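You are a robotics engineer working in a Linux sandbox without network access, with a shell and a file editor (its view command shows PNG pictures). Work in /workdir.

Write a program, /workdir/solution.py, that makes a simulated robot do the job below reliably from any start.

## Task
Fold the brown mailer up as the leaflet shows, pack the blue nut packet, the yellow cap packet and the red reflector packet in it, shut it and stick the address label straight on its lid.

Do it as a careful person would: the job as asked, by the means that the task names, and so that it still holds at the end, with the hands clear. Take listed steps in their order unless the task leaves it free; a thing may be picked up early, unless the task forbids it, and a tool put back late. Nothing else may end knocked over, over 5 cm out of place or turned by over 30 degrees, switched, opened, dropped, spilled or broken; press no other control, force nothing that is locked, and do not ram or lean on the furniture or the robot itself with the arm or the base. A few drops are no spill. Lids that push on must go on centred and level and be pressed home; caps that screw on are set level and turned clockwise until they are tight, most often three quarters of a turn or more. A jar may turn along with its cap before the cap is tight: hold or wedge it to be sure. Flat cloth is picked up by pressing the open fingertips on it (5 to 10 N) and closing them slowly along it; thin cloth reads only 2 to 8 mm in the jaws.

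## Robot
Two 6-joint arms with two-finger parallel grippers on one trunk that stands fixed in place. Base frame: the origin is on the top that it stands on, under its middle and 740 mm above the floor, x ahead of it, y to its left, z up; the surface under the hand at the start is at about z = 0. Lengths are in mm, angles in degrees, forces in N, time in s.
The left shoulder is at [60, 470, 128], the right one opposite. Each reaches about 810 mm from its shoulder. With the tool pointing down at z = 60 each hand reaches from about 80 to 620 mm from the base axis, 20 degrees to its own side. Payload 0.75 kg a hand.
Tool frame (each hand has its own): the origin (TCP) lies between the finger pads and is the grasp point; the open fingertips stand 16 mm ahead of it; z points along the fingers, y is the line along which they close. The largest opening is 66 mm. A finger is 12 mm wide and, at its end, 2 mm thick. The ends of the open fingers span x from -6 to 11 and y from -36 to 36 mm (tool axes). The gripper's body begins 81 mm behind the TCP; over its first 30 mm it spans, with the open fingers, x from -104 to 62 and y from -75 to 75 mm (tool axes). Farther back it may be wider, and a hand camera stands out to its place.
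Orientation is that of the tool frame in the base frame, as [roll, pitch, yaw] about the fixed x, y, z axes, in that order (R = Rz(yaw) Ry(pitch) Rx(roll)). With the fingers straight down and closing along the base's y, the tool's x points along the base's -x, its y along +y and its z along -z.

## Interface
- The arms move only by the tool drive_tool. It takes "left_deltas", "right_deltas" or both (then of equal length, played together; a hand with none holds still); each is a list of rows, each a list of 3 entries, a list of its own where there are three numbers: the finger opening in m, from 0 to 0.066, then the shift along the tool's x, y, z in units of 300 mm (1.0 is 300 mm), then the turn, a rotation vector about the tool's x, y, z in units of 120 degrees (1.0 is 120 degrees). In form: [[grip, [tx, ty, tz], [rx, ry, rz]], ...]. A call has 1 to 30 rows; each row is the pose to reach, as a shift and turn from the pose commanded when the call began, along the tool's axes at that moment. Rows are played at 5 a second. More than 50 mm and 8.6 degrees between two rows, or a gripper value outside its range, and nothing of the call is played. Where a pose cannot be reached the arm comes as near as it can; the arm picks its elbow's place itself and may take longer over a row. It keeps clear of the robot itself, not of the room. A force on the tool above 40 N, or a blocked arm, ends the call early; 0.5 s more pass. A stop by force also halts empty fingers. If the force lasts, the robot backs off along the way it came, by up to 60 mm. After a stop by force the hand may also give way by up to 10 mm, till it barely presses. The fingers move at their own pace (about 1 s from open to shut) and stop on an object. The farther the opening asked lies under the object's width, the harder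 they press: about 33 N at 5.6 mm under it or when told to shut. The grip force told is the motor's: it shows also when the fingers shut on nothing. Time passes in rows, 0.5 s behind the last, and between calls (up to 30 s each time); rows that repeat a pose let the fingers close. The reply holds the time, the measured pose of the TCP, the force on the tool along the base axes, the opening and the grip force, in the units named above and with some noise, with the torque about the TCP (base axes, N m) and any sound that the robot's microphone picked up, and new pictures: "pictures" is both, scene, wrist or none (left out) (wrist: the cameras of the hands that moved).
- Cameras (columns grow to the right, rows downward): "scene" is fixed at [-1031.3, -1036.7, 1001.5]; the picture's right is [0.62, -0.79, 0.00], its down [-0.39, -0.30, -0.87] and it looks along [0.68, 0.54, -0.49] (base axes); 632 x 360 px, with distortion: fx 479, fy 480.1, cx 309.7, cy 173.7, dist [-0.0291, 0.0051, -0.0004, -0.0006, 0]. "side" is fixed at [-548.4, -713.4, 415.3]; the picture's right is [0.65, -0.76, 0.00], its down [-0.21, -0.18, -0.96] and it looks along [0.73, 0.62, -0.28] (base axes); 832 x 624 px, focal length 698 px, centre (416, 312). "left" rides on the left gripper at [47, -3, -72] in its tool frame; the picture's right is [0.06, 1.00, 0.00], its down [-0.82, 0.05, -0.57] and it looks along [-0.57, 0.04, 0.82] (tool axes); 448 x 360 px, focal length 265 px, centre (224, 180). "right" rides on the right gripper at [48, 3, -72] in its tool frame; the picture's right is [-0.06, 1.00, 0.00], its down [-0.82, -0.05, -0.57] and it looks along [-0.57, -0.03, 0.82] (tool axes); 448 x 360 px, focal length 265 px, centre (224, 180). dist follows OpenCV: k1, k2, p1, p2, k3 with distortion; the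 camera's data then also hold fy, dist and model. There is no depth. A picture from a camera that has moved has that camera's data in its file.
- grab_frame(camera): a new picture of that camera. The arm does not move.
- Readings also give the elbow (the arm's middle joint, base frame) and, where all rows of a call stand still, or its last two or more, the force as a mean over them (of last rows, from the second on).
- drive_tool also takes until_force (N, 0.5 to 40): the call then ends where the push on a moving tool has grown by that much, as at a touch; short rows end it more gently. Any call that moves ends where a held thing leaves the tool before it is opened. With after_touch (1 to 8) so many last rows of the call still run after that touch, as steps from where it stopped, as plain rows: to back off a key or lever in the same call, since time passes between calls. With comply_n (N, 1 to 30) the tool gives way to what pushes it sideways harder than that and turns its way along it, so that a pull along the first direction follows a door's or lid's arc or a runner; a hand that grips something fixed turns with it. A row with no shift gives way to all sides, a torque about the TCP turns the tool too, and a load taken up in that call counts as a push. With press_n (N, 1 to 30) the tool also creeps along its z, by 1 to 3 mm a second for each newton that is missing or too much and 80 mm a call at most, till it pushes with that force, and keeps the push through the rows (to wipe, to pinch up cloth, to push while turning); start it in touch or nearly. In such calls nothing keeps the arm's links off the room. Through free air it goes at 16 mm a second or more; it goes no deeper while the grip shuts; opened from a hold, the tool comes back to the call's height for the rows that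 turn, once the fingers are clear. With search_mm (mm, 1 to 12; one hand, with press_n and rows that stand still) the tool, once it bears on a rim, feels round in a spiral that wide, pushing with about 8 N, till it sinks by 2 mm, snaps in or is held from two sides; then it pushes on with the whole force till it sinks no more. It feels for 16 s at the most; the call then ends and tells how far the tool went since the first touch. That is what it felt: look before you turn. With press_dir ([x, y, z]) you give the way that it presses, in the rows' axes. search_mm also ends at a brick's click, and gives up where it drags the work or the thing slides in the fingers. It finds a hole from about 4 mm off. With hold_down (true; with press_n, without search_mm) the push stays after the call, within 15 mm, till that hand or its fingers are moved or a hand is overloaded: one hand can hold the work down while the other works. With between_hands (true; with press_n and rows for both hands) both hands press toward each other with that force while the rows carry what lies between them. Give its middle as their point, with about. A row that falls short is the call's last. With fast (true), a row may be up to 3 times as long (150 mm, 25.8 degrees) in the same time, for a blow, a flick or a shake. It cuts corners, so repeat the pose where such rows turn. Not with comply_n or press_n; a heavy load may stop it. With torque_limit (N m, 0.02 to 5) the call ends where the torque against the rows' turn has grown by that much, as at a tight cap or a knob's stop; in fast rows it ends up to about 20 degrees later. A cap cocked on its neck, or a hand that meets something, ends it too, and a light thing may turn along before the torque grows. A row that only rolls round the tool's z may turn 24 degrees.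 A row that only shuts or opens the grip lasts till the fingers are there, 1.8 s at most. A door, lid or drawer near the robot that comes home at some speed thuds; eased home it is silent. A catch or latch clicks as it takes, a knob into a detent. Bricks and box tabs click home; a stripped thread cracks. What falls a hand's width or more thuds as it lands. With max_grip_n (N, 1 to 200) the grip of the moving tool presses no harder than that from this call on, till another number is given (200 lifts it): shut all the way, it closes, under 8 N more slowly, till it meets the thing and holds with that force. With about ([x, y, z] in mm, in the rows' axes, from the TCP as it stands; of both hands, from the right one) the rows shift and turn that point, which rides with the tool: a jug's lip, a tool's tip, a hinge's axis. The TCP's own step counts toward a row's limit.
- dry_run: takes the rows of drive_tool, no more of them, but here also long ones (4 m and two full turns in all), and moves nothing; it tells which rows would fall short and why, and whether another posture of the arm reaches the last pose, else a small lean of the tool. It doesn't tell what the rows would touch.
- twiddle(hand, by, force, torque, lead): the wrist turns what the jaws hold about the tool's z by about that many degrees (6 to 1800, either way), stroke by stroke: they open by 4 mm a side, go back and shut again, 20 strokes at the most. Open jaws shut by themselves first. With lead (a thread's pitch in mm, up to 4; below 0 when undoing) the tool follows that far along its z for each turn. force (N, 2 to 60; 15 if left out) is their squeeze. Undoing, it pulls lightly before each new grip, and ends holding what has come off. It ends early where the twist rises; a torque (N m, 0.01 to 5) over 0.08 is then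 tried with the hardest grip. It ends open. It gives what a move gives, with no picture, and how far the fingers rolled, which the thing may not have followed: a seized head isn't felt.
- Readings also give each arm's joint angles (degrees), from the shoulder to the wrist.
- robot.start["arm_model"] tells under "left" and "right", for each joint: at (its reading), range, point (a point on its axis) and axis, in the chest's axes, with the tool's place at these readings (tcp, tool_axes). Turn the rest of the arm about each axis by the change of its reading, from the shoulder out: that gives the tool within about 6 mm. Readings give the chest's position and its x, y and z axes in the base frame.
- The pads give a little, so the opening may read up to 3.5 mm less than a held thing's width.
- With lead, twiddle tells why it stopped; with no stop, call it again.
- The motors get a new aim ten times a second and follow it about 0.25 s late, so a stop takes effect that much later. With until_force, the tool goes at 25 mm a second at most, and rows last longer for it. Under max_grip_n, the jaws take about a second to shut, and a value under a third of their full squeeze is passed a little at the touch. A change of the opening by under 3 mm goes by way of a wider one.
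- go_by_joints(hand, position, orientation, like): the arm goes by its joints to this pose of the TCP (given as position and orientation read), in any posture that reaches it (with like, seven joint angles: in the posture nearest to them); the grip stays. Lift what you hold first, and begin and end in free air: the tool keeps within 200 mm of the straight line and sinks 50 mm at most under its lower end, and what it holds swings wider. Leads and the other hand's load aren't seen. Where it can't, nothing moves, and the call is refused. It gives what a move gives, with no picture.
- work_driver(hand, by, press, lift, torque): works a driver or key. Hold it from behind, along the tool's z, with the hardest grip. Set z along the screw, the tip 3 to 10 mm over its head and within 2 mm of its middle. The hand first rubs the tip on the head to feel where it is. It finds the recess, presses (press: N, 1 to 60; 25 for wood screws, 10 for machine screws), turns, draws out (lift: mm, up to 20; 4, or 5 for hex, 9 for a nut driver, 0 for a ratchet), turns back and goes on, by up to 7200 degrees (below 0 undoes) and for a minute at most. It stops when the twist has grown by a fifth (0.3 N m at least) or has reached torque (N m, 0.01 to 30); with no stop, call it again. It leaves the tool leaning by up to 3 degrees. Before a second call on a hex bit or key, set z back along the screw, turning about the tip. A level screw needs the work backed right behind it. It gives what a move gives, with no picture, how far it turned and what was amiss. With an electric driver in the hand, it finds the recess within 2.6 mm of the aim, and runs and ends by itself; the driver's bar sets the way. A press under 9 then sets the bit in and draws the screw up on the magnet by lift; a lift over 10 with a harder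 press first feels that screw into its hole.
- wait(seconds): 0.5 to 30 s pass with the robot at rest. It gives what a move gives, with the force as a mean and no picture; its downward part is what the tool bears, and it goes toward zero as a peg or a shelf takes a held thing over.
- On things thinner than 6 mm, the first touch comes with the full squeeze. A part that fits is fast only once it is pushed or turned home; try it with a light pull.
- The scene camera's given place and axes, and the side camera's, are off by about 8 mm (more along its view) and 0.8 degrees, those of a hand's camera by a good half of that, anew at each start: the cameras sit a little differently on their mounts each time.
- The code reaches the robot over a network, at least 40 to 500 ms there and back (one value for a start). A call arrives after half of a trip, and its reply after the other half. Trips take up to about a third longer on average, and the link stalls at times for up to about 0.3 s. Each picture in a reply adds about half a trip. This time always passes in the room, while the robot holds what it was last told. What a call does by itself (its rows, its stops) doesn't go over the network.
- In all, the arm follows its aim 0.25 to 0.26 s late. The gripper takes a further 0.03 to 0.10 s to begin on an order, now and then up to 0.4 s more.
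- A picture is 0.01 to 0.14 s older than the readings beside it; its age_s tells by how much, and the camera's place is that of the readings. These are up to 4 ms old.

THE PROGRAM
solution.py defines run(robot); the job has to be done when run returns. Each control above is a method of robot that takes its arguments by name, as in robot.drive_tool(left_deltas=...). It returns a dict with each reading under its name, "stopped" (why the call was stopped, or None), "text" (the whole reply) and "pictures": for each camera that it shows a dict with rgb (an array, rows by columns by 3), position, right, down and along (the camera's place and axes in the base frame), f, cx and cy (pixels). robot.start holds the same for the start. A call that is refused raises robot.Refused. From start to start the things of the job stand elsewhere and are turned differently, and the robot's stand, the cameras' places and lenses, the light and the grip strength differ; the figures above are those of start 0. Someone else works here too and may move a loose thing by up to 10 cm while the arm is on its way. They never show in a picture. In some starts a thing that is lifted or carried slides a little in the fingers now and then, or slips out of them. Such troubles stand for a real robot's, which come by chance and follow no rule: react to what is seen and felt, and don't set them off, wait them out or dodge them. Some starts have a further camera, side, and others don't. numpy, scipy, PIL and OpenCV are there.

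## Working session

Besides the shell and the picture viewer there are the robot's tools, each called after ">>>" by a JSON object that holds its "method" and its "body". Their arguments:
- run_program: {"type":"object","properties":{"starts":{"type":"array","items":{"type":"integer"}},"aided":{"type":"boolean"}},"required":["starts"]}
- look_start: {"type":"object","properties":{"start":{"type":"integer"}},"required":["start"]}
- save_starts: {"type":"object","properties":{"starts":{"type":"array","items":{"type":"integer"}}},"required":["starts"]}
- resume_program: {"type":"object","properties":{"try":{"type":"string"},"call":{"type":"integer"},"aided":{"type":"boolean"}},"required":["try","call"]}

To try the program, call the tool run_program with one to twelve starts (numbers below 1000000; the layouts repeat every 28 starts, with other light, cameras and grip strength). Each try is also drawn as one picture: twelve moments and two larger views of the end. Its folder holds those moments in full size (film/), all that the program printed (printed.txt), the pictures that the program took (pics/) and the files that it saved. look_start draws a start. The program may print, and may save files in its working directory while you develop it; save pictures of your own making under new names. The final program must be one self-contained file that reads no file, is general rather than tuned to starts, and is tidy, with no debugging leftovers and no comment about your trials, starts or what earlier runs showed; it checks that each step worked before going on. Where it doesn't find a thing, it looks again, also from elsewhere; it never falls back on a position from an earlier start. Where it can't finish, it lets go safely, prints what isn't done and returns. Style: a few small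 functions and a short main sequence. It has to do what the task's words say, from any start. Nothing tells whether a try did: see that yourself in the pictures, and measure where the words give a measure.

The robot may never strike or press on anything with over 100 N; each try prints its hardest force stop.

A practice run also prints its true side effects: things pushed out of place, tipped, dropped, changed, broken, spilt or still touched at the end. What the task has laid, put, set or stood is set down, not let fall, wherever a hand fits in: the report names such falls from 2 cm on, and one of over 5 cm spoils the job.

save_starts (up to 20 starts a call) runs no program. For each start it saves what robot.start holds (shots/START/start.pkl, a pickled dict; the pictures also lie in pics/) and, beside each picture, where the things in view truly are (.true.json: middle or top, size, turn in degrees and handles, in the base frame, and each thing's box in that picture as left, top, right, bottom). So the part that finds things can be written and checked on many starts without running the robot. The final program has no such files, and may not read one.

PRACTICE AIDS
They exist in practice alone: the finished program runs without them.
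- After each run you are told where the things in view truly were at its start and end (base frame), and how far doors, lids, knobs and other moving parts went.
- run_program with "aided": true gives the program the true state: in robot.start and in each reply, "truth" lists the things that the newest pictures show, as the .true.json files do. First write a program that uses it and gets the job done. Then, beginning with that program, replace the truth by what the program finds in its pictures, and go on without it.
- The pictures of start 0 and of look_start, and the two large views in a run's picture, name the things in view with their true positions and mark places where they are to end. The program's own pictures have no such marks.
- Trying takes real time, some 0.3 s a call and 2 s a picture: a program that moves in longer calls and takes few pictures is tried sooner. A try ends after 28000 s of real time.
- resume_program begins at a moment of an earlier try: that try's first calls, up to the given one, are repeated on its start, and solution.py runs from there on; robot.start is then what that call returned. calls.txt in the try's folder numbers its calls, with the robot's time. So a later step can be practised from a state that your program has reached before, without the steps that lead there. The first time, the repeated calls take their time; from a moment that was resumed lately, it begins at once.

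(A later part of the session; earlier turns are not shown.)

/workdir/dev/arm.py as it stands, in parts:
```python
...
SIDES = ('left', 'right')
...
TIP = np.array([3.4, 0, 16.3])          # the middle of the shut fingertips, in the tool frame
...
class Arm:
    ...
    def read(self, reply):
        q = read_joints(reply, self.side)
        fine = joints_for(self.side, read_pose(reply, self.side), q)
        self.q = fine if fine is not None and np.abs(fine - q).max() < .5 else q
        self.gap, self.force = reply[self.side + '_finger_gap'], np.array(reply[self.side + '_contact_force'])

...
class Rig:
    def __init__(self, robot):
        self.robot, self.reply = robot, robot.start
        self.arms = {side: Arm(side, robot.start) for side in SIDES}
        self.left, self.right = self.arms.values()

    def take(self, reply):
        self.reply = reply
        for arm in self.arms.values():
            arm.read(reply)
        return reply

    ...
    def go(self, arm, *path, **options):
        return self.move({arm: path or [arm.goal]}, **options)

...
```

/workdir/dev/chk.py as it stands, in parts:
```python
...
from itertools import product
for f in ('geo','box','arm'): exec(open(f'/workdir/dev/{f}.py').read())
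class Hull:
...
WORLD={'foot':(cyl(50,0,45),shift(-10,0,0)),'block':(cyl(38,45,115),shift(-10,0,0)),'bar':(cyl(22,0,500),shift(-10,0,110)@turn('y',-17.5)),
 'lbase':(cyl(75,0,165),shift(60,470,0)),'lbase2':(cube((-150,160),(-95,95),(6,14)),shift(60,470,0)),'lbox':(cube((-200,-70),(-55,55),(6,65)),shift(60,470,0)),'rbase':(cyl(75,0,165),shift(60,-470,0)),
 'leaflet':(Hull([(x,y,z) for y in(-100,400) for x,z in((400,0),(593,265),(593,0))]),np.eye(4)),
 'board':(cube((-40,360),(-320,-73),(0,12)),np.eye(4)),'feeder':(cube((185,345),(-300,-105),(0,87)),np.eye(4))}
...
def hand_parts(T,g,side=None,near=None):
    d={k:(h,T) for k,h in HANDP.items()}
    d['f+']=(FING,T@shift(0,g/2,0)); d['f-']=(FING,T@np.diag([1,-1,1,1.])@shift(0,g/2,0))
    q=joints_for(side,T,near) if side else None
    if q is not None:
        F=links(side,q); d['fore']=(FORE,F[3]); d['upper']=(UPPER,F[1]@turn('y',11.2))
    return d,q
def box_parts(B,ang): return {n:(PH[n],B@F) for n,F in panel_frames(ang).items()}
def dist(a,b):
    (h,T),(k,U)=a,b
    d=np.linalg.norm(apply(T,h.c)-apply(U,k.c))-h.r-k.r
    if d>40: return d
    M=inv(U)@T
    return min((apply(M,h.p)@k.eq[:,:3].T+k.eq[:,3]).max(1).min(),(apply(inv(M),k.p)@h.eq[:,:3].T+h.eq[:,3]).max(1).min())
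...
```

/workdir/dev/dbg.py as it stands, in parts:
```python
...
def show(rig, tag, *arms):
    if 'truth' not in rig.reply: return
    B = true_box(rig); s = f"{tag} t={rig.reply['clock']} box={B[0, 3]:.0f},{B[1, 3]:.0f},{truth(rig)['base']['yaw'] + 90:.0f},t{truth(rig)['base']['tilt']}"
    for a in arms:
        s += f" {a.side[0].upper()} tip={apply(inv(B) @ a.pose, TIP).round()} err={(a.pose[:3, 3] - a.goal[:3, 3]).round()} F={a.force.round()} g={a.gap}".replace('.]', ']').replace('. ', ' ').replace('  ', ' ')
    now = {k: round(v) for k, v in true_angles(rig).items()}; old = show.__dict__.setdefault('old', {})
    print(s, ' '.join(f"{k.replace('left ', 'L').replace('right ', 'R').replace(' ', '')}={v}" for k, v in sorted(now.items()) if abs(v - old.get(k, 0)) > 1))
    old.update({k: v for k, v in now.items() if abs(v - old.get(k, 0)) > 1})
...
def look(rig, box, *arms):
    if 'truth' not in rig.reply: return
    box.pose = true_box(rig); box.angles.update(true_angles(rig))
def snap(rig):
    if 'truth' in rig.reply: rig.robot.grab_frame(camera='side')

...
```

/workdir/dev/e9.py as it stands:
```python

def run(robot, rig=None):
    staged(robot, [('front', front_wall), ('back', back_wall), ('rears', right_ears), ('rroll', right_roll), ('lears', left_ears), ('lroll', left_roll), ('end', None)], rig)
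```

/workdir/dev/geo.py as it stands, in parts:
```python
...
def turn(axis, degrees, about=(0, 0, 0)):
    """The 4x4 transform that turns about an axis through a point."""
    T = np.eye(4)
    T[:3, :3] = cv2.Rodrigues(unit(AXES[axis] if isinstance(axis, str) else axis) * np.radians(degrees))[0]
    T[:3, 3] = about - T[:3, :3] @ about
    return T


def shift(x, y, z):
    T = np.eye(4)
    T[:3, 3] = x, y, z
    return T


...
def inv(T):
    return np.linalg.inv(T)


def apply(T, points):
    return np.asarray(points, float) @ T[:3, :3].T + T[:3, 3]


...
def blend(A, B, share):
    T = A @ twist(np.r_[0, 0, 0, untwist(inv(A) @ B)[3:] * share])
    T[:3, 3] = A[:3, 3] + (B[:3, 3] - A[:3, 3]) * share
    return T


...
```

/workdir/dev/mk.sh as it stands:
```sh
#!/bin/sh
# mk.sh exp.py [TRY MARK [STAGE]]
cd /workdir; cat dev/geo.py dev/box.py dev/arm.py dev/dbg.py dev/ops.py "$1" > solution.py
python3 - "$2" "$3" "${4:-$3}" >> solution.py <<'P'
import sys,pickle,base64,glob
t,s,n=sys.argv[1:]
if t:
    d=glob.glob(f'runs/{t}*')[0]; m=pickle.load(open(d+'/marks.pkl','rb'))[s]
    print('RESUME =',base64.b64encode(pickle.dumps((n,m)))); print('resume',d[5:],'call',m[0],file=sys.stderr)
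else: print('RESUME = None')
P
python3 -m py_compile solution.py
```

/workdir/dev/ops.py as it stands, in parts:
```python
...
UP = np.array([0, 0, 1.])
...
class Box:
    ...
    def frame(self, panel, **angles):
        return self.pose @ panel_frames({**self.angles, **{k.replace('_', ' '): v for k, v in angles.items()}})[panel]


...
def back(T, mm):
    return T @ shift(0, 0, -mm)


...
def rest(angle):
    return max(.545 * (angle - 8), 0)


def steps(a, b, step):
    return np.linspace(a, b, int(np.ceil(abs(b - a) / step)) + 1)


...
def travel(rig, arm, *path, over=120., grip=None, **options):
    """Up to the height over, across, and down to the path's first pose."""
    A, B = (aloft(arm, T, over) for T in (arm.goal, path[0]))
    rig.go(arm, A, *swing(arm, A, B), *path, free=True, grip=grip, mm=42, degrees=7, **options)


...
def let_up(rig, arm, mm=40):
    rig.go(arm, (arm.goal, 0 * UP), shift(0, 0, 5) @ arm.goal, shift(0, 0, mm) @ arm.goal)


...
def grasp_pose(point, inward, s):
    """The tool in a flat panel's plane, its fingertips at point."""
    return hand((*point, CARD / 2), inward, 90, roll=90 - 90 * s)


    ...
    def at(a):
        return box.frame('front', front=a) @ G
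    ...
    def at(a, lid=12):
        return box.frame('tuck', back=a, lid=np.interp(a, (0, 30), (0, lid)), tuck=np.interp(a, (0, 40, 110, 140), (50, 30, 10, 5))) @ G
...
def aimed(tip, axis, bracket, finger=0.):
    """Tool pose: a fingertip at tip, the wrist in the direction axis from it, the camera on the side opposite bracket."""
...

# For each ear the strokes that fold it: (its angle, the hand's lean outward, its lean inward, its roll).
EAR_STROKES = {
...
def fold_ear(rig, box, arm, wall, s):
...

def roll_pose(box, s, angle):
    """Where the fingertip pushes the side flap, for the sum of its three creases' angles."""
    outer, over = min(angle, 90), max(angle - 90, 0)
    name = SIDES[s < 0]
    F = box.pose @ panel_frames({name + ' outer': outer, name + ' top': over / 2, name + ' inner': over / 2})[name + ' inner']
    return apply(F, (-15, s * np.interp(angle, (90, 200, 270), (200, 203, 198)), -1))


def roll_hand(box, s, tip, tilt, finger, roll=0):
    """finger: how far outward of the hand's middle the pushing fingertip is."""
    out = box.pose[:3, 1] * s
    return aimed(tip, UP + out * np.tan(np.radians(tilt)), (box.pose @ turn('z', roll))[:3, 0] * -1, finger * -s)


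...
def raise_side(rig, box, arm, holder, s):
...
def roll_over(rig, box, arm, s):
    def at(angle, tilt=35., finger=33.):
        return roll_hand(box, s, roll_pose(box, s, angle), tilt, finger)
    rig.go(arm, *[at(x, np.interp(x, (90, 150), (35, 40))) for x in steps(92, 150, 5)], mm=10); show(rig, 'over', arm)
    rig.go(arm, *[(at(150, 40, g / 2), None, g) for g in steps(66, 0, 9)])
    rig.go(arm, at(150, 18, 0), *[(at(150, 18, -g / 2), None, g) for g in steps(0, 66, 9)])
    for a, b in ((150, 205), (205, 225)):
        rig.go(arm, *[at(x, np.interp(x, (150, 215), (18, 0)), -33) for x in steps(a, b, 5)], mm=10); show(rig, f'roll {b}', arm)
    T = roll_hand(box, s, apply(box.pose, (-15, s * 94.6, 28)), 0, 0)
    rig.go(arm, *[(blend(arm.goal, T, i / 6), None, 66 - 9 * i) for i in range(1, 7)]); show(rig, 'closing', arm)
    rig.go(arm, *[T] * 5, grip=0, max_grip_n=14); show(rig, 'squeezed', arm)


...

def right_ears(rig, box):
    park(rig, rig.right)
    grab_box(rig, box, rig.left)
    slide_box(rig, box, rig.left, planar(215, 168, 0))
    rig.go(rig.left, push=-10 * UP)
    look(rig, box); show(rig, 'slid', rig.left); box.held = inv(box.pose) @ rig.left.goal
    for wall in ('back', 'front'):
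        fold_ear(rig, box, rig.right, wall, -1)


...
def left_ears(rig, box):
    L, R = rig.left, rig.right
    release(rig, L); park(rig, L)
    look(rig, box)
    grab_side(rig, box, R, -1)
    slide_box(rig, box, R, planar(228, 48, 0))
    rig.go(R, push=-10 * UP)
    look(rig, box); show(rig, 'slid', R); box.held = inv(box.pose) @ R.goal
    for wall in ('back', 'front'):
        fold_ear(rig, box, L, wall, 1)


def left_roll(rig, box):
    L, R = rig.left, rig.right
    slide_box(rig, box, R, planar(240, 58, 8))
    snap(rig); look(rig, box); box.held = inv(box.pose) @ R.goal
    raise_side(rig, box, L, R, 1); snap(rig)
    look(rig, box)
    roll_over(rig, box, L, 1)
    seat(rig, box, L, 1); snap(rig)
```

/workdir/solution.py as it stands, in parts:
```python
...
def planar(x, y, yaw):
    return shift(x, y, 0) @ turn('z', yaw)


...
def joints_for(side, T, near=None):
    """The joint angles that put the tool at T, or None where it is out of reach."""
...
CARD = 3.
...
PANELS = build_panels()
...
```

>>> {"method": "resume_program", "body": {"try": "035_start0", "call": 126, "aided": true}}

```text
start 0: the program ran to its end; ended at 419 s after 46 calls; force stops 0; side effects: spares box right side is still touched; spares box right inner is still touched; picture: runs/037_start0/film.png
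truly, at the start (base frame, mm): brown mailer middle [102.0, 191.0, 2.0], turned -83.0 degrees; blue nut packet middle [17.0, -185.0, 20.0], turned 3.0 degrees; brown mailer inside top [106.0, 192.0, 3.0], turned -83.0 degrees; yellow cap packet middle [28.0, -265.0, 20.0], turned 7.0 degrees; red reflector packet middle [120.0, -217.0, 20.0], turned -83.0 degrees; address label middle [217.0, -209.0, 87.0], turned -85.0 degrees; brown mailer right lid wing middle [284.0, 103.0, 2.0], turned to 0.0 degrees (shut 90.0, open 0.0); brown mailer right back ear middle [200.0, 82.0, 2.0], turned to 0.0 degrees (shut 90.0, open 0.0); brown mailer right inner wall middle [124.0, -1.0, 2.0], turned to 0.0 degrees (shut 90.0, open 0.0); label feeder middle [260.0, -206.0, 49.0], turned -85.0 degrees; brown mailer right wall top middle [120.0, 31.0, 2.0], turned to 0.0 degrees (shut 90.0, open 0.0); brown mailer right outer wall middle [116.0, 64.0, 2.0], turned to -0.0 degrees (shut 90.0, open 0.0); brown mailer lid middle [271.0, 211.0, 2.0], turned to -0.0 degrees (shut 90.0, open 0.0); mailer leaflet middle [520.0, 153.0, 133.0], turned -94.0 degrees; brown mailer back wall middle [187.0, 201.0, 2.0], turned to -0.0 degrees (shut 90.0, open 0.0); brown mailer tuck flap middle [351.0, 220.0, 2.0], turned to -0.0 degrees (shut 90.0, open 0.0)
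truly, at the end (base frame, mm): brown mailer middle [236.0, 58.0, 2.0], turned -82.0 degrees; blue nut packet middle [17.0, -185.0, 20.0], turned 3.0 degrees; yellow cap packet middle [28.0, -265.0, 20.0], turned 7.0 degrees; red reflector packet middle [120.0, -217.0, 20.0], turned -83.0 degrees; address label middle [217.0, -209.0, 87.0], turned -85.0 degrees; brown mailer right inner wall middle [248.0, -33.0, 32.0], turned to 97.1 degrees (shut 90.0, open 0.0); brown mailer right outer wall middle [249.0, -40.0, 31.0], turned to 89.6 degrees (shut 90.0, open 0.0); brown mailer right wall top middle [249.0, -36.0, 61.0], turned to 83.4 degrees (shut 90.0, open 0.0); brown mailer left inner wall middle [220.0, 166.0, 70.0], turned to 42.2 degrees (shut 90.0, open 0.0); brown mailer left wall top middle [217.0, 191.0, 51.0], turned to 53.5 degrees (shut 90.0, open 0.0); brown mailer left lid wing middle [286.0, 175.0, 116.0], turned to -0.4 degrees (shut 90.0, open 0.0); brown mailer left front ear middle [191.0, 149.0, 29.0], turned to 87.5 degrees (shut 90.0, open 0.0); brown mailer left outer wall middle [219.0, 173.0, 25.0], turned to 51.6 degrees (shut 90.0, open 0.0); brown mailer left back ear middle [256.0, 158.0, 32.0], turned to 87.4 degrees (shut 90.0, open 0.0); brown mailer front wall middle [180.0, 50.0, 31.0], turned to 91.0 degrees (shut 90.0, open 0.0); brown mailer right lid wing middle [316.0, -41.0, 116.0], turned to 0.4 degrees (shut 90.0, open 0.0)
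truly, parts that move: brown mailer right lid wing turns from 90 (shut) to 0 (open) degrees: 0 at the start, 0 to 0.5 on the way, 0.4 at the end; brown mailer right back ear turns from 90 (shut) to 0 (open) degrees: 0 at the start, 0 to 0 on the way, 0 at the end; brown mailer right inner wall turns from 90 (shut) to 0 (open) degrees: 0 at the start, 0 to 97.9 on the way, 97.1 at the end; brown mailer right wall top turns from 90 (shut) to 0 (open) degrees: 0 at the start, 0 to 83.7 on the way, 83.4 at the end; brown mailer right outer wall turns from 90 (shut) to 0 (open) degrees: -0 at the start, -0 to 90.3 on the way, 89.6 at the end; brown mailer lid turns from 90 (shut) to 0 (open) degrees: -0 at the start, -0.2 to 1.7 on the way, -0.2 at the end; brown mailer back wall turns from 90 (shut) to 0 (open) degrees: -0 at the start, -0 to 84.7 on the way, 84.6 at the end; brown mailer tuck flap turns from 90 (shut) to 0 (open) degrees: -0 at the start, -0 to 20 on the way, 20 at the end
== lears 126
grab t=307.4 box=220,171,0,t0 R tip=[-16 -96 30] err=[ 0 0 -0] F=[-0 -4 3] g=8.4 back=84 front=91 Lfrontear=-2 lid=2 Rinner=98 Router=90 Rtop=83 tuck=20
slid t=312.6 box=229,51,0,t0 R tip=[-15 -96 30] err=[1 1 0] F=[ 1 3 13] g=8.4 
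back ear 75 t=322.0 box=230,50,0,t0 L tip=[ 20 110 25] err=[-0 1 -2] F=[ 2 -1 -2] g=0.0 Lbackear=74
released t=325.5 box=229,50,0,t0 L tip=[ 63 171 56] err=[-0 -1 -2] F=[-0 -0 -2] g=0.0 Lbackear=36
back ear 168 t=338.3 box=232,49,-1,t0 L tip=[44 56 25] err=[-0 -1 -0] F=[-2 3 1] g=0.0 Lbackear=166 lid=0
released t=342.5 box=232,49,-1,t0 L tip=[ -8 127 65] err=[ 1 -0 -2] F=[ 1 -3 -1] g=0.0 Lbackear=87
front ear 160 t=354.0 box=232,49,-1,t0 L tip=[-38 58 23] err=[ 2 0 -1] F=[-1 4 -0] g=0.0 Lfrontear=166
released t=358.1 box=231,49,-1,t0 L tip=[-27 139 65] err=[-1 2 -4] F=[ 0 -0 -2] g=0.0 Lfrontear=87
== lroll 145
tilted t=363.8 box=241,55,8,t12 R tip=[ -16 -100  31] err=[1 1 0] F=[ 2 5 -0] g=8.4 
hook t=369.8 box=242,53,8,t12 L tip=[ -1 175 56] err=[-1 -1 0] F=[-1 4 0] g=65.8 
lowered t=373.9 box=240,57,8,t1 L tip=[ -1 156 74] err=[-2 -1 -1] F=[-0 0 -2] g=65.8 R tip=[-16 -96 30] err=[0 0 0] F=[0 1 5] g=8.4 Linner=7 Louter=30
raised t=377.4 box=240,57,8,t1 L tip=[-12 71 122] err=[-0 -0 -0] F=[-1 4 0] g=65.8 Lbackear=89 Lfrontear=89 Louter=85
over t=381.5 box=239,56,8,t0 L tip=[-14 39 108] err=[ 0 1 -0] F=[0 3 2] g=66.0 Linner=12 Louter=90 Ltop=43
roll 205 t=390.9 box=239,56,8,t0 L tip=[-14 86 50] err=[ 0 -3 2] F=[-1 2 2] g=65.8 Ltop=92
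roll 225 t=392.8 box=239,56,8,t0 L tip=[-15 94 39] err=[-0 -3 1] F=[ 1 -4 3] g=66.0 Linner=33 Ltop=94
closing t=394.9 box=239,56,8,t0 L tip=[-15 91 33] err=[-1 -4 5] F=[-2 3 18] g=17.0 Linner=70
squeezed t=396.8 box=239,56,8,t0 L tip=[-15 91 33] err=[-1 -4 5] F=[-1 2 18] g=17.3 Ltop=92
rocked t=401.5 box=239,56,8,t0 L tip=[-15 91 31] err=[-1 -5 3] F=[-1 1 22] g=17.8 
rocked t=405.5 box=239,56,8,t0 L tip=[-16 91 29] err=[-1 -5 1] F=[-0 -2 20] g=18.5 Linner=72
released t=410.7 box=236,58,8,t1 L tip=[-11 93 79] err=[ 0 -1 1] F=[ 1 -0 -2] g=24.5 Lbackear=87 Linner=43 Louter=59 Ltop=57
pressed t=415.3 box=236,58,8,t0 L tip=[-12 83 63] err=[-0 -3 0] F=[ 2 -4 20] g=0.0 Lbackear=91 Linner=59 Louter=52 Ltop=60
up t=418.0 box=236,58,8,t0 L tip=[-13 85 100] err=[-1 -2 -3] F=[ 1 -0 -2] g=0.0 Lbackear=87 Linner=42 Ltop=54
== end 172
```

```bash
cd /workdir
python3 - <<'E'
s=open('dev/ops.py').read()
s=s.replace("""name + ' top': over / 2, name + ' inner': over / 2})[name + ' inner']
    return apply(F, (-15, s * np.interp(angle, (90, 200, 270), (200, 203, 198)), -1))""","""name + ' top': top, name + ' inner': over - top})[name + ' inner']
    return apply(F, (-15, s * np.interp(angle, (90, 170, 270), (200, 207, 190)), -1))""")
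s=s.replace("    name = SIDES[s < 0]\n    F = box","    name, top = SIDES[s < 0], min(over / 2, 66)\n    F = box")
a=s.index("    for a, b in ((150, 205), (205, 225)):"); b=s.index('def right_ears')
s=s[:a]+'''    for a, b in ((150, 205), (205, 235), (235, 255)):
        rig.go(arm, *[at(x, np.interp(x, (150, 215), (18, 0)), -33) for x in steps(a, b, 5)], mm=10); show(rig, f'roll {b}', arm)
    T = roll_hand(box, s, apply(box.pose, (-15, s * 94.6, 37)), 0, 0)
    rig.go(arm, *[(blend(arm.goal, T, i / 6), None, 66 - 9 * i) for i in range(1, 7)]); show(rig, 'closing', arm)
    rig.go(arm, *[T] * 5, grip=0, max_grip_n=14); show(rig, 'squeezed', arm)


def seat(rig, box, arm, s):
    T, clicks = arm.goal, rig.clicks
    for k in range(2):
        rig.go(arm, (T, -(24 + 5 * k) * UP), T @ turn('y', -8 * s, TIP), T @ turn('y', 3 * s, TIP), T, degrees=3); show(rig, 'rocked', arm)
        if rig.clicks >= clicks + 2:
            break
    Y = apply(inv(box.pose) @ arm.pose, TIP)[1]
    rig.go(arm, T, T, max_grip_n=7)
    rig.go(arm, *[(T, None, 16)] * 3, (T, 0 * UP, 24), back(T, 50), max_grip_n=200); show(rig, 'released', arm)
    T = roll_hand(box, s, apply(box.pose, (-15, Y - s * 2, 63)), 0, 0)
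    rig.go(arm, *[shift(0, 0, 12) @ T] * 3, grip=0, free=True)
    rig.go(arm, T, (T, -22 * UP), T, mm=3); show(rig, 'pressed', arm)
    let_up(rig, arm); show(rig, 'up', arm)


'''+s[b:]
open('dev/ops.py','w').write(s)
s=open('dev/arm.py').read()
s=s.replace("self.robot, self.reply = robot, robot.start\n","self.robot, self.reply, self.clicks = robot, robot.start, 0\n").replace("        self.reply = reply\n        for arm","        self.reply = reply\n        self.clicks += str(reply.get('heard')).count('click')\n        for arm")
open('dev/arm.py','w').write(s)
E
sh dev/mk.sh dev/e9.py 037 lroll
```

```text
resume 037_start0 call 145
```

>>> {"method": "resume_program", "body": {"try": "037_start0", "call": 145, "aided": true}}

```text
start 0: the program ran to its end; ended at 420 s after 26 calls; force stops 0; side effects: spares box right side is still touched; spares box right inner is still touched; picture: runs/038_start0/film.png
truly, at the start (base frame, mm): brown mailer middle [102.0, 191.0, 2.0], turned -83.0 degrees; blue nut packet middle [17.0, -185.0, 20.0], turned 3.0 degrees; brown mailer inside top [106.0, 192.0, 3.0], turned -83.0 degrees; yellow cap packet middle [28.0, -265.0, 20.0], turned 7.0 degrees; red reflector packet middle [120.0, -217.0, 20.0], turned -83.0 degrees; address label middle [217.0, -209.0, 87.0], turned -85.0 degrees; brown mailer right lid wing middle [284.0, 103.0, 2.0], turned to 0.0 degrees (shut 90.0, open 0.0); brown mailer right back ear middle [200.0, 82.0, 2.0], turned to 0.0 degrees (shut 90.0, open 0.0); brown mailer right inner wall middle [124.0, -1.0, 2.0], turned to 0.0 degrees (shut 90.0, open 0.0); label feeder middle [260.0, -206.0, 49.0], turned -85.0 degrees; brown mailer right wall top middle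 [120.0, 31.0, 2.0], turned to 0.0 degrees (shut 90.0, open 0.0); brown mailer right outer wall middle [116.0, 64.0, 2.0], turned to -0.0 degrees (shut 90.0, open 0.0); brown mailer lid middle [271.0, 211.0, 2.0], turned to -0.0 degrees (shut 90.0, open 0.0); mailer leaflet middle [520.0, 153.0, 133.0], turned -94.0 degrees; brown mailer back wall middle [187.0, 201.0, 2.0], turned to -0.0 degrees (shut 90.0, open 0.0); brown mailer tuck flap middle [351.0, 220.0, 2.0], turned to -0.0 degrees (shut 90.0, open 0.0)
truly, at the end (base frame, mm): brown mailer middle [237.0, 57.0, 2.0], turned -82.0 degrees; blue nut packet middle [17.0, -185.0, 20.0], turned 3.0 degrees; yellow cap packet middle [28.0, -265.0, 20.0], turned 7.0 degrees; red reflector packet middle [120.0, -217.0, 20.0], turned -83.0 degrees; address label middle [217.0, -209.0, 87.0], turned -85.0 degrees; brown mailer right inner wall middle [249.0, -34.0, 32.0], turned to 97.0 degrees (shut 90.0, open 0.0); brown mailer right outer wall middle [250.0, -41.0, 31.0], turned to 89.6 degrees (shut 90.0, open 0.0); brown mailer right wall top middle [250.0, -37.0, 61.0], turned to 83.4 degrees (shut 90.0, open 0.0); brown mailer left inner wall middle [222.0, 166.0, 69.0], turned to 49.0 degrees (shut 90.0, open 0.0); brown mailer left wall top middle [219.0, 191.0, 51.0], turned to 48.5 degrees (shut 90.0, open 0.0); brown mailer left lid wing middle [288.0, 174.0, 116.0], turned to -0.4 degrees (shut 90.0, open 0.0); brown mailer left front ear middle [193.0, 148.0, 29.0], turned to 87.5 degrees (shut 90.0, open 0.0); brown mailer left outer wall middle [221.0, 173.0, 24.0], turned to 50.5 degrees (shut 90.0, open 0.0); brown mailer left back ear middle [258.0, 157.0, 32.0], turned to 87.4 degrees (shut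 90.0, open 0.0); brown mailer front wall middle [182.0, 49.0, 31.0], turned to 91.0 degrees (shut 90.0, open 0.0); brown mailer right lid wing middle [317.0, -42.0, 116.0], turned to 0.4 degrees (shut 90.0, open 0.0)
truly, parts that move: brown mailer right lid wing turns from 90 (shut) to 0 (open) degrees: 0 at the start, 0 to 0.5 on the way, 0.4 at the end; brown mailer right back ear turns from 90 (shut) to 0 (open) degrees: 0 at the start, 0 to 0 on the way, 0 at the end; brown mailer right inner wall turns from 90 (shut) to 0 (open) degrees: 0 at the start, 0 to 97.9 on the way, 97 at the end; brown mailer right wall top turns from 90 (shut) to 0 (open) degrees: 0 at the start, 0 to 83.8 on the way, 83.4 at the end; brown mailer right outer wall turns from 90 (shut) to 0 (open) degrees: -0 at the start, -0 to 90.3 on the way, 89.6 at the end; brown mailer lid turns from 90 (shut) to 0 (open) degrees: -0 at the start, -0.2 to 1.7 on the way, -0.2 at the end; brown mailer back wall turns from 90 (shut) to 0 (open) degrees: -0 at the start, -0 to 84.7 on the way, 84.6 at the end; brown mailer tuck flap turns from 90 (shut) to 0 (open) degrees: -0 at the start, -0 to 20 on the way, 20 at the end
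== lroll 145
tilted t=363.9 box=241,54,8,t12 R tip=[-15 -99 31] err=[2 1 0] F=[ 2 3 -0] g=8.4 back=85 front=91 Lbackear=87 Lfrontear=87 Rinner=98 Router=90 Rtop=83
hook t=369.9 box=242,54,8,t12 L tip=[ -1 174 56] err=[-1 -1 -0] F=[-1 2 -0] g=65.8 
lowered t=374.1 box=240,57,8,t1 L tip=[ -0 156 75] err=[-1 -1 -1] F=[ 0 -0 -2] g=65.8 R tip=[-16 -97 30] err=[0 0 0] F=[2 3 6] g=8.4 Linner=7 Louter=30
raised t=377.6 box=240,56,8,t1 L tip=[-11 72 123] err=[ 0 -0 0] F=[-2 2 -1] g=65.8 Lbackear=89 Lfrontear=89 Louter=85
over t=381.6 box=240,56,8,t1 L tip=[-15 34 113] err=[ 0 -1 3] F=[-0 3 2] g=66.0 Linner=11 Louter=90 Ltop=44
roll 205 t=391.2 box=240,56,8,t0 L tip=[-15 86 52] err=[ 1 -4 3] F=[-1 1 2] g=66.0 Linner=13 Louter=86 Ltop=91
roll 235 t=393.5 box=240,56,8,t0 L tip=[-17 100 39] err=[-1 -5 0] F=[ 1 -6 1] g=66.0 Linner=48 Ltop=86
roll 255 t=395.4 box=240,56,8,t0 L tip=[-17 110 35] err=[-1 -5 -1] F=[ 2 -7 -1] g=66.0 Linner=67 Louter=88
closing t=397.5 box=237,58,8,t1 L tip=[-15 91 38] err=[-3 -1 1] F=[-3 5 2] g=14.9 Linner=82 Ltop=84
squeezed t=399.3 box=238,57,7,t0 L tip=[-17 92 38] err=[-2 -2 1] F=[-3 5 1] g=15.1 
rocked t=403.2 box=238,57,7,t0 L tip=[-17 92 35] err=[-2 -1 -2] F=[-1 0 14] g=15.4 
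rocked t=406.3 box=238,57,7,t0 L tip=[-18 92 33] err=[-3 -1 -4] F=[ 0 -2 14] g=15.6 
released t=412.3 box=237,57,8,t0 L tip=[-12 92 86] err=[ 0 -1 -1] F=[-1 -0 -2] g=23.5 Linner=49 Louter=52 Ltop=49
pressed t=416.9 box=237,57,8,t0 L tip=[-12 89 63] err=[ 0 -1 -0] F=[ 1 -0 20] g=0.0 Lfrontear=87 Linner=63 Louter=48 Ltop=57
up t=419.5 box=237,57,8,t0 L tip=[-13 90 101] err=[-1 -1 -2] F=[ 1 -1 -2] g=0.0 Lbackear=87 Linner=49 Louter=50 Ltop=48
== end 171
```

```bash
cd /workdir; python3 - <<'E'
s=open('dev/ops.py').read()
a=s.index("    for a, b in ((150, 205), (205, 235), (235, 255)):"); b=s.index('def seat')
s=s[:a]+'''    rig.go(arm, *[at(x, np.interp(x, (150, 215), (18, 0)), -33) for x in steps(150, 245, 5)], mm=10); show(rig, f'roll', arm)
    def pinch(tilt, gap):
        return roll_hand(box, s, apply(box.pose, (-15, s * 99.5, 33)), tilt, gap / 2)
    rig.go(arm, *[(blend(arm.goal, pinch(-6, 18), i / 6), None, 66 - 8 * i) for i in range(1, 7)]); show(rig, 'closing', arm)
    rig.go(arm, *[pinch(-6, 16)] * 4, grip=0, max_grip_n=14); show(rig, 'squeezed', arm)
    for tilt in (2, 9, 16):
        rig.go(arm, pinch(tilt, arm.gap), degrees=3); show(rig, 'tilted', arm)
    rig.go(arm, pinch(0, arm.gap), degrees=3); show(rig, 'level', arm)


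'''+s[b:]
s=s.replace("""    raise_side(rig, box, L, R, 1); snap(rig)
    look(rig, box)
    roll_over(rig, box, L, 1)
""","""    raise_side(rig, box, L, R, 1); snap(rig)


def left_roll2(rig, box):
    L, R = rig.left, rig.right
    look(rig, box)
    roll_over(rig, box, L, 1)
""")
open('dev/ops.py','w').write(s)
s=open('dev/e9.py').read().replace("('end'","('lroll2', left_roll2), ('end'"); open('dev/e9.py','w').write(s)
E
sh dev/mk.sh dev/e9.py 037 lroll
```

```text
resume 037_start0 call 145
```

>>> {"method": "resume_program", "body": {"try": "037_start0", "call": 145, "aided": true}}

```text
start 0: the program ran to its end; ended at 425 s after 28 calls; force stops 0; side effects: spares box right side is still touched; spares box right inner is still touched; picture: runs/039_start0/film.png
truly, at the start (base frame, mm): brown mailer middle [102.0, 191.0, 2.0], turned -83.0 degrees; blue nut packet middle [17.0, -185.0, 20.0], turned 3.0 degrees; brown mailer inside top [106.0, 192.0, 3.0], turned -83.0 degrees; yellow cap packet middle [28.0, -265.0, 20.0], turned 7.0 degrees; red reflector packet middle [120.0, -217.0, 20.0], turned -83.0 degrees; address label middle [217.0, -209.0, 87.0], turned -85.0 degrees; brown mailer right lid wing middle [284.0, 103.0, 2.0], turned to 0.0 degrees (shut 90.0, open 0.0); brown mailer right back ear middle [200.0, 82.0, 2.0], turned to 0.0 degrees (shut 90.0, open 0.0); brown mailer right inner wall middle [124.0, -1.0, 2.0], turned to 0.0 degrees (shut 90.0, open 0.0); label feeder middle [260.0, -206.0, 49.0], turned -85.0 degrees; brown mailer right wall top middle [120.0, 31.0, 2.0], turned to 0.0 degrees (shut 90.0, open 0.0); brown mailer right outer wall middle [116.0, 64.0, 2.0], turned to -0.0 degrees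 (shut 90.0, open 0.0); brown mailer lid middle [271.0, 211.0, 2.0], turned to -0.0 degrees (shut 90.0, open 0.0); mailer leaflet middle [520.0, 153.0, 133.0], turned -94.0 degrees; brown mailer back wall middle [187.0, 201.0, 2.0], turned to -0.0 degrees (shut 90.0, open 0.0); brown mailer tuck flap middle [351.0, 220.0, 2.0], turned to -0.0 degrees (shut 90.0, open 0.0)
truly, at the end (base frame, mm): brown mailer middle [240.0, 56.0, 2.0], turned -82.0 degrees; blue nut packet middle [17.0, -185.0, 20.0], turned 3.0 degrees; yellow cap packet middle [28.0, -265.0, 20.0], turned 7.0 degrees; red reflector packet middle [120.0, -217.0, 20.0], turned -83.0 degrees; address label middle [217.0, -209.0, 87.0], turned -85.0 degrees; brown mailer right inner wall middle [252.0, -35.0, 32.0], turned to 96.9 degrees (shut 90.0, open 0.0); brown mailer right outer wall middle [253.0, -42.0, 31.0], turned to 89.6 degrees (shut 90.0, open 0.0); brown mailer right wall top middle [252.0, -38.0, 61.0], turned to 83.6 degrees (shut 90.0, open 0.0); brown mailer left wall top middle [227.0, 150.0, 61.0], turned to 84.0 degrees (shut 90.0, open 0.0); brown mailer left lid wing middle [292.0, 172.0, 116.0], turned to -0.4 degrees (shut 90.0, open 0.0); brown mailer left inner wall middle [228.0, 146.0, 32.0], turned to 95.3 degrees (shut 90.0, open 0.0); brown mailer left outer wall middle [227.0, 154.0, 31.0], turned to 89.5 degrees (shut 90.0, open 0.0); brown mailer left front ear middle [196.0, 146.0, 29.0], turned to 89.5 degrees (shut 90.0, open 0.0); brown mailer left back ear middle [261.0, 155.0, 32.0], turned to 89.5 degrees (shut 90.0, open 0.0); brown mailer front wall middle [184.0, 48.0, 31.0], turned to 91.0 degrees (shut 90.0, open 0.0); brown mailer right lid wing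 middle [321.0, -43.0, 116.0], turned to 0.4 degrees (shut 90.0, open 0.0)
truly, parts that move: brown mailer right lid wing turns from 90 (shut) to 0 (open) degrees: 0 at the start, 0 to 0.5 on the way, 0.4 at the end; brown mailer right back ear turns from 90 (shut) to 0 (open) degrees: 0 at the start, 0 to 0 on the way, 0 at the end; brown mailer right inner wall turns from 90 (shut) to 0 (open) degrees: 0 at the start, 0 to 97.8 on the way, 96.9 at the end; brown mailer right wall top turns from 90 (shut) to 0 (open) degrees: 0 at the start, 0 to 83.7 on the way, 83.6 at the end; brown mailer right outer wall turns from 90 (shut) to 0 (open) degrees: -0 at the start, -0 to 90.3 on the way, 89.6 at the end; brown mailer lid turns from 90 (shut) to 0 (open) degrees: -0 at the start, -0.2 to -0 on the way, -0.2 at the end; brown mailer back wall turns from 90 (shut) to 0 (open) degrees: -0 at the start, -0 to 84.6 on the way, 84.6 at the end; brown mailer tuck flap turns from 90 (shut) to 0 (open) degrees: -0 at the start, -0 to -0 on the way, -0 at the end
== lroll 145
tilted t=363.8 box=241,55,8,t12 R tip=[ -15 -100  31] err=[1 1 0] F=[2 3 0] g=8.4 back=85 front=91 Lbackear=87 Lfrontear=87 Rinner=98 Router=90 Rtop=83
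hook t=369.8 box=242,53,8,t12 L tip=[ -1 175 56] err=[-1 -1 0] F=[-1 3 0] g=66.0 
lowered t=373.9 box=241,57,8,t1 L tip=[ -1 156 74] err=[-1 -1 -1] F=[-1 1 -2] g=65.8 R tip=[-16 -96 30] err=[1 1 0] F=[1 2 8] g=8.4 Linner=7 Louter=30
raised t=377.5 box=240,57,8,t1 L tip=[-11 70 123] err=[ 1 -1 0] F=[-1 3 -1] g=65.8 Lbackear=89 Lfrontear=89 Louter=86
== lroll2 155
over t=381.5 box=240,57,8,t1 L tip=[-14 34 112] err=[ 1 -0 2] F=[0 3 2] g=66.0 Linner=11 Louter=90 Ltop=44
roll t=392.6 box=240,56,8,t0 L tip=[-17 107 37] err=[-2 -4 0] F=[ 2 -6 -1] g=66.0 Linner=61 Louter=88 Ltop=84
closing t=394.7 box=240,56,8,t0 L tip=[-17 91 35] err=[-2 -1 3] F=[-3 8 8] g=18.2 Linner=76 Louter=90 Ltop=87
squeezed t=396.4 box=240,56,8,t0 L tip=[-17 91 35] err=[-2 -2 2] F=[0 0 9] g=17.3 Lbackear=92 Lfrontear=95 Linner=82 Ltop=83
tilted t=397.9 box=240,56,8,t0 L tip=[-16 92 35] err=[-2 0 1] F=[-1 1 5] g=12.7 Lbackear=90 Lfrontear=90 Linner=100 Ltop=72
tilted t=399.9 box=240,56,8,t0 L tip=[-17 93 35] err=[-2 -1 1] F=[ 1 -3 4] g=10.3 Linner=111 Ltop=69
tilted t=401.8 box=240,56,8,t0 L tip=[-17 92 36] err=[-1 -4 1] F=[ 2 -6 2] g=13.4 Linner=116 Ltop=57
SOUND 165 click, click
level t=403.9 box=240,56,8,t0 L tip=[-17 94 34] err=[-2 0 1] F=[-3 7 4] g=8.9 Linner=101 Ltop=80
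rocked t=407.8 box=240,56,8,t0 L tip=[-17 95 29] err=[-2 0 -4] F=[-0 1 14] g=8.9 
rocked t=410.9 box=240,56,8,t0 L tip=[-17 95 26] err=[-2 1 -7] F=[ 1 -2 12] g=8.9 
released t=416.6 box=240,56,8,t0 L tip=[-15 92 81] err=[-0 -1 -2] F=[ 1 -0 -2] g=24.0 
pressed t=421.2 box=240,56,8,t0 L tip=[-15 93 62] err=[-0 -0 -1] F=[ 1 -1 19] g=0.0 Linner=96 Ltop=84
up t=423.9 box=240,56,8,t0 L tip=[-16 94 101] err=[-1 1 -2] F=[-1 -1 -2] g=0.0 
== end 173
```

```bash
cd /workdir
python3 - <<'E'
s=open('dev/ops.py').read()
a=s.index("# For each ear the strokes"); b=s.index('def roll_pose')
s=s[:a]+'''# For each small flap the strokes that fold it: (its angle, the hand's lean outward, its lean inward, its roll).
STROKES = {
    'right back ear': [[(0, .9, -.1, -14), (30, .9, 0, -14), (60, .9, .28, -14), (90, .75, .55, -14), (160, .5, .8, -14)]],
    'right front ear': [[(0, .35, 0, 0), (60, .5, .17, 0), (160, .5, .42, 0)]],
    'left back ear': [[(0, 1, -.35, 20), (75, 1.1, .35, -25)], [(22, .25, .9, 100), (168, .3, .9, 100)]],
    'left front ear': [[(0, .3, 0, -50), (80, .4, -.12, -70), (120, .4, -.05, -80), (160, .3, .2, -90)]],
    'left wing': [[(0, .2, -.6, -60), (90, .45, .1, 0), (170, .2, 1, 40)]],
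    'right wing': [[(0, .4, -.6, -40), (90, .55, .1, 0), (170, .3, 1, 20)]]}


def stroke_pose(box, flap, stroke, angle, off=3.):
    parent, crease, _, _ = PANELS[flap]
    W, (along, r) = box.frame(parent), {'front': (-78.5, 40), 'back': (78.5, 40), 'lid': (162, 37)}[parent]
    out, up, inward = W[:3, 1] * np.sign(crease[1]), W[:3, 0] * np.sign(along), W[:3, 2]
    angles, *columns = np.array(stroke).T
    lean_out, lean_in, roll = (np.interp(angle, angles, c) for c in columns)
    a, roll = np.radians([angle, roll])
    tip = (apply(W, (along, crease[1], CARD / 2)) + out * (r * np.cos(a) + off * np.sin(a))
           + inward * (r * np.sin(a) - off * np.cos(a)))
    return aimed(tip, up + out * lean_out + inward * lean_in, inward * np.sin(roll) - out * np.cos(roll))


def fold_flap(rig, box, arm, flap):
    for stroke in STROKES[flap]:
        def at(angle, off=3.):
            return stroke_pose(box, flap, stroke, angle, off)
        first, top = stroke[0][0], stroke[-1][0]
        box.angles[flap] = first * 1.5
        travel(rig, arm, back(at(first, 24), 50) if first else shift(0, 0, 50) @ at(0, 28), grip=0,
               over=85 if first else 230 if 'wing' in flap else 130)
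        rig.go(arm, at(first, 24 - first / 2), free=True)
        for a, b in (((0, 30), (30, 60), (60, 120), (120, top)) if 'wing' in flap else ((first, top),)):
            rig.go(arm, *[at(x) for x in steps(a, b, 6)], mm=8); show(rig, f'{flap} {b}', arm)
        rig.go(arm, *[at(x) for x in steps(top, rest(top) - 18, 10)], back(at(rest(top) - 18, 8), 50), mm=12)
        look(rig, box); show(rig, 'released', arm)
    box.angles[flap] = 82


'''+s[b:]
s=s.replace("fold_ear(rig, box, rig.right, wall, -1)","fold_flap(rig, box, rig.right, f'right {wall} ear')").replace("fold_ear(rig, box, L, wall, 1)","fold_flap(rig, box, L, f'left {wall} ear')")
open('dev/ops.py','w').write(s)
E
sh dev/mk.sh dev/e9.py
cat > dev/t.py <<'E'
import sys; sys.path[:0]=['/workdir/dev','/workdir']
from chk import *
import solution as S
np.set_printoptions(precision=2,suppress=True)
box=S.Box(); box.pose=planar(235,55,4)
box.angles=dict(front=90,back=86,lid=0,tuck=20); 
for sd in SIDES: box.angles.update({sd+' outer':90,sd+' top':90,sd+' inner':90})
bp=box_parts(box.pose,box.angles)
HOLD={'left':hand_parts(S.roll_hand(box,-1,apply(box.pose,(-15,-94.6,30)),0,0),8)[0],'right':hand_parts(box.frame('front')@S.grasp_pose((-89,72),-20,1),3)[0]}
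def clear(side,stroke,detail=False):
    worst={}; HP=HOLD[side]; last=None
    def put(k,v): worst[k]=min(worst.get(k,99),round(float(v),1))
    for a,o in [(0,26)]+[(a,3) for a in np.linspace(0,170,9)]:
        T=S.stroke_pose(box,side+' wing',stroke,a,o); q=joints_for(side,T)
        if q is None: return -50
        P=hand_parts(T,0)[0]; put('q5',q[4]-8); put('q6',170-abs(q[5])); put('q3',q[2]-15)
        obst={'tuck':bp['tuck'],'lid':bp['lid'],'wing':box_parts(box.pose,{**box.angles,side+' wing':a})[side+' wing'],**{k:HP[k] for k in ('rail','bracket','motor')},'leaf':WORLD['leaflet']}
        for k,p in P.items():
            for m,ob in obst.items():
                if k[0]=='f' and (m=='wing' or m=='lid' and a>130): continue
                d=dist(p,ob)
                if d<25: put(k+'/'+m,d)
    return worst if detail else min(worst.values())
lo=np.array([-.2,-1,-1.8, .35,-.4,-1.8, -.3,.6,-1.8]); hi=np.array([.9,-.5,1.8, .9,.5,1.8, .9,1.3,1.8])
for side in SIDES:
    f=lambda x:[(a,x[3*i],x[3*i+1],x[3*i+2]*100) for i,a in enumerate((0,85,170))]
    x=np.array(S.STROKES[side+' wing'][0],float)[:,1:]; x[:,2]/=100; x=x.ravel(); best=clear(side,f(x)); rng=np.random.default_rng(0)
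    for i in range(300):
        y=(x+rng.normal(0,.2,9)*(rng.random(9)<.4)).clip(lo,hi); c=clear(side,f(y))
        if c>best: x,best=y,c
    print(side,x,best,clear(side,f(x),True))
E
python3 dev/t.py; python3 - <<'E'
import json
for t in json.load(open('/workdir/shots/0/pics/000_side.true.json')) if False else []: pass
import glob
f=sorted(glob.glob('/workdir/shots/0/**/*side*.true.json',recursive=True))[0]
d=json.load(open(f)); d=d if isinstance(d,list) else list(d.values())[0]
for t in d:
    if 'mailer' not in t['name']: print(t)
E
```

```text
left [ 0.65 -0.66 -0.13  0.56  0.5   0.    0.63  1.3   0.67] 19.1 {'q5': 21.2, 'q6': 99, 'q3': 86.7, 'f-/lid': 22.4, 'f+/lid': 20.2, 'rail/tuck': 20.3, 'f+/tuck': 19.1, 'cam/tuck': 20.1}
right [ 0.31 -0.71 -0.27  0.59  0.5   0.23  0.9   1.29  0.79] 17.1 {'q5': 17.1, 'q6': 99, 'q3': 36.9, 'f+/tuck': 20.9, 'f+/lid': 19.3, 'rail/tuck': 22.2, 'bracket/tuck': 23.5, 'f-/lid': 18.9, 'f-/tuck': 18.3, 'bracket/bracket': 20.7, 'cam/tuck': 20.3, 'cam/lid': 22.0, 'cam/wing': 23.1}Traceback (most recent call last):
  File "<stdin>", line 6, in <module>
TypeError: 'float' object is not iterable
```

```bash
cd /workdir; python3 - <<'E'
import pickle
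s=pickle.load(open('shots/0/start.pkl','rb')); print([k for k in s])
import json,glob
f=sorted(glob.glob('/workdir/shots/0/**/*side*.true.json',recursive=True))[0]
d=json.load(open(f)); print(d.keys())
for v in d.values():
    if isinstance(v,list):
        for t in v:
            if isinstance(t,dict) and ('mailer' not in t['name'] or 'inside' in t['name']): print(t)
E
ls pics | head -50; grep -l . runs/00[3-6]*/calls.txt
```

```text
['stopped', 'text', 'clock', 'left_position', 'left_orientation', 'left_contact_force', 'left_torque', 'left_finger_gap', 'left_gripper_force', 'left_joint angles', 'left_elbow', 'right_position', 'right_orientation', 'right_contact_force', 'right_torque', 'right_finger_gap', 'right_gripper_force', 'right_joint angles', 'right_elbow', 'chest position', 'chest axes', 'pictures', 'arm_model']
dict_keys(['time_s', 'things'])
{'name': 'blue nut packet', 'centre': [17.0, -185.0, 20.0], 'size': [70.0, 45.0, 16.0], 'yaw': 3.0, 'tilt': 0, 'foot_top_z': [12.0, 28.0], 'box': [351, 422, 415, 464]}
{'name': 'brown mailer inside', 'top': [106.0, 192.0, 3.0], 'size': [152.0, 86.0], 'yaw': -83.0}
{'name': 'yellow cap packet', 'centre': [28.0, -265.0, 20.0], 'size': [80.0, 46.0, 16.0], 'yaw': 7.0, 'tilt': 0, 'foot_top_z': [12.0, 28.0], 'box': [404, 436, 473, 485]}
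{'name': 'red reflector packet', 'centre': [120.0, -217.0, 20.0], 'size': [75.0, 40.0, 16.0], 'yaw': -83.0, 'tilt': 0, 'foot_top_z': [12.0, 28.0], 'box': [423, 405, 487, 440]}
{'name': 'address label', 'centre': [217.0, -209.0, 87.0], 'size': [56.0, 80.0, 0.0], 'yaw': -85.0, 'tilt': 0, 'foot_top_z': [86.0, 88.0], 'box': [462, 342, 525, 367]}
{'name': 'label feeder', 'centre': [260.0, -206.0, 49.0], 'size': [120.0, 118.0, 75.0], 'yaw': -85.0, 'tilt': 0, 'foot_top_z': [12.0, 87.0], 'box': [455, 329, 564, 415]}
m.png
m2.png
runs/003_start0/calls.txt
runs/004_start0/calls.txt
runs/004_start1/calls.txt
runs/004_start2/calls.txt
runs/005_start0/calls.txt
runs/006_start0/calls.txt
```

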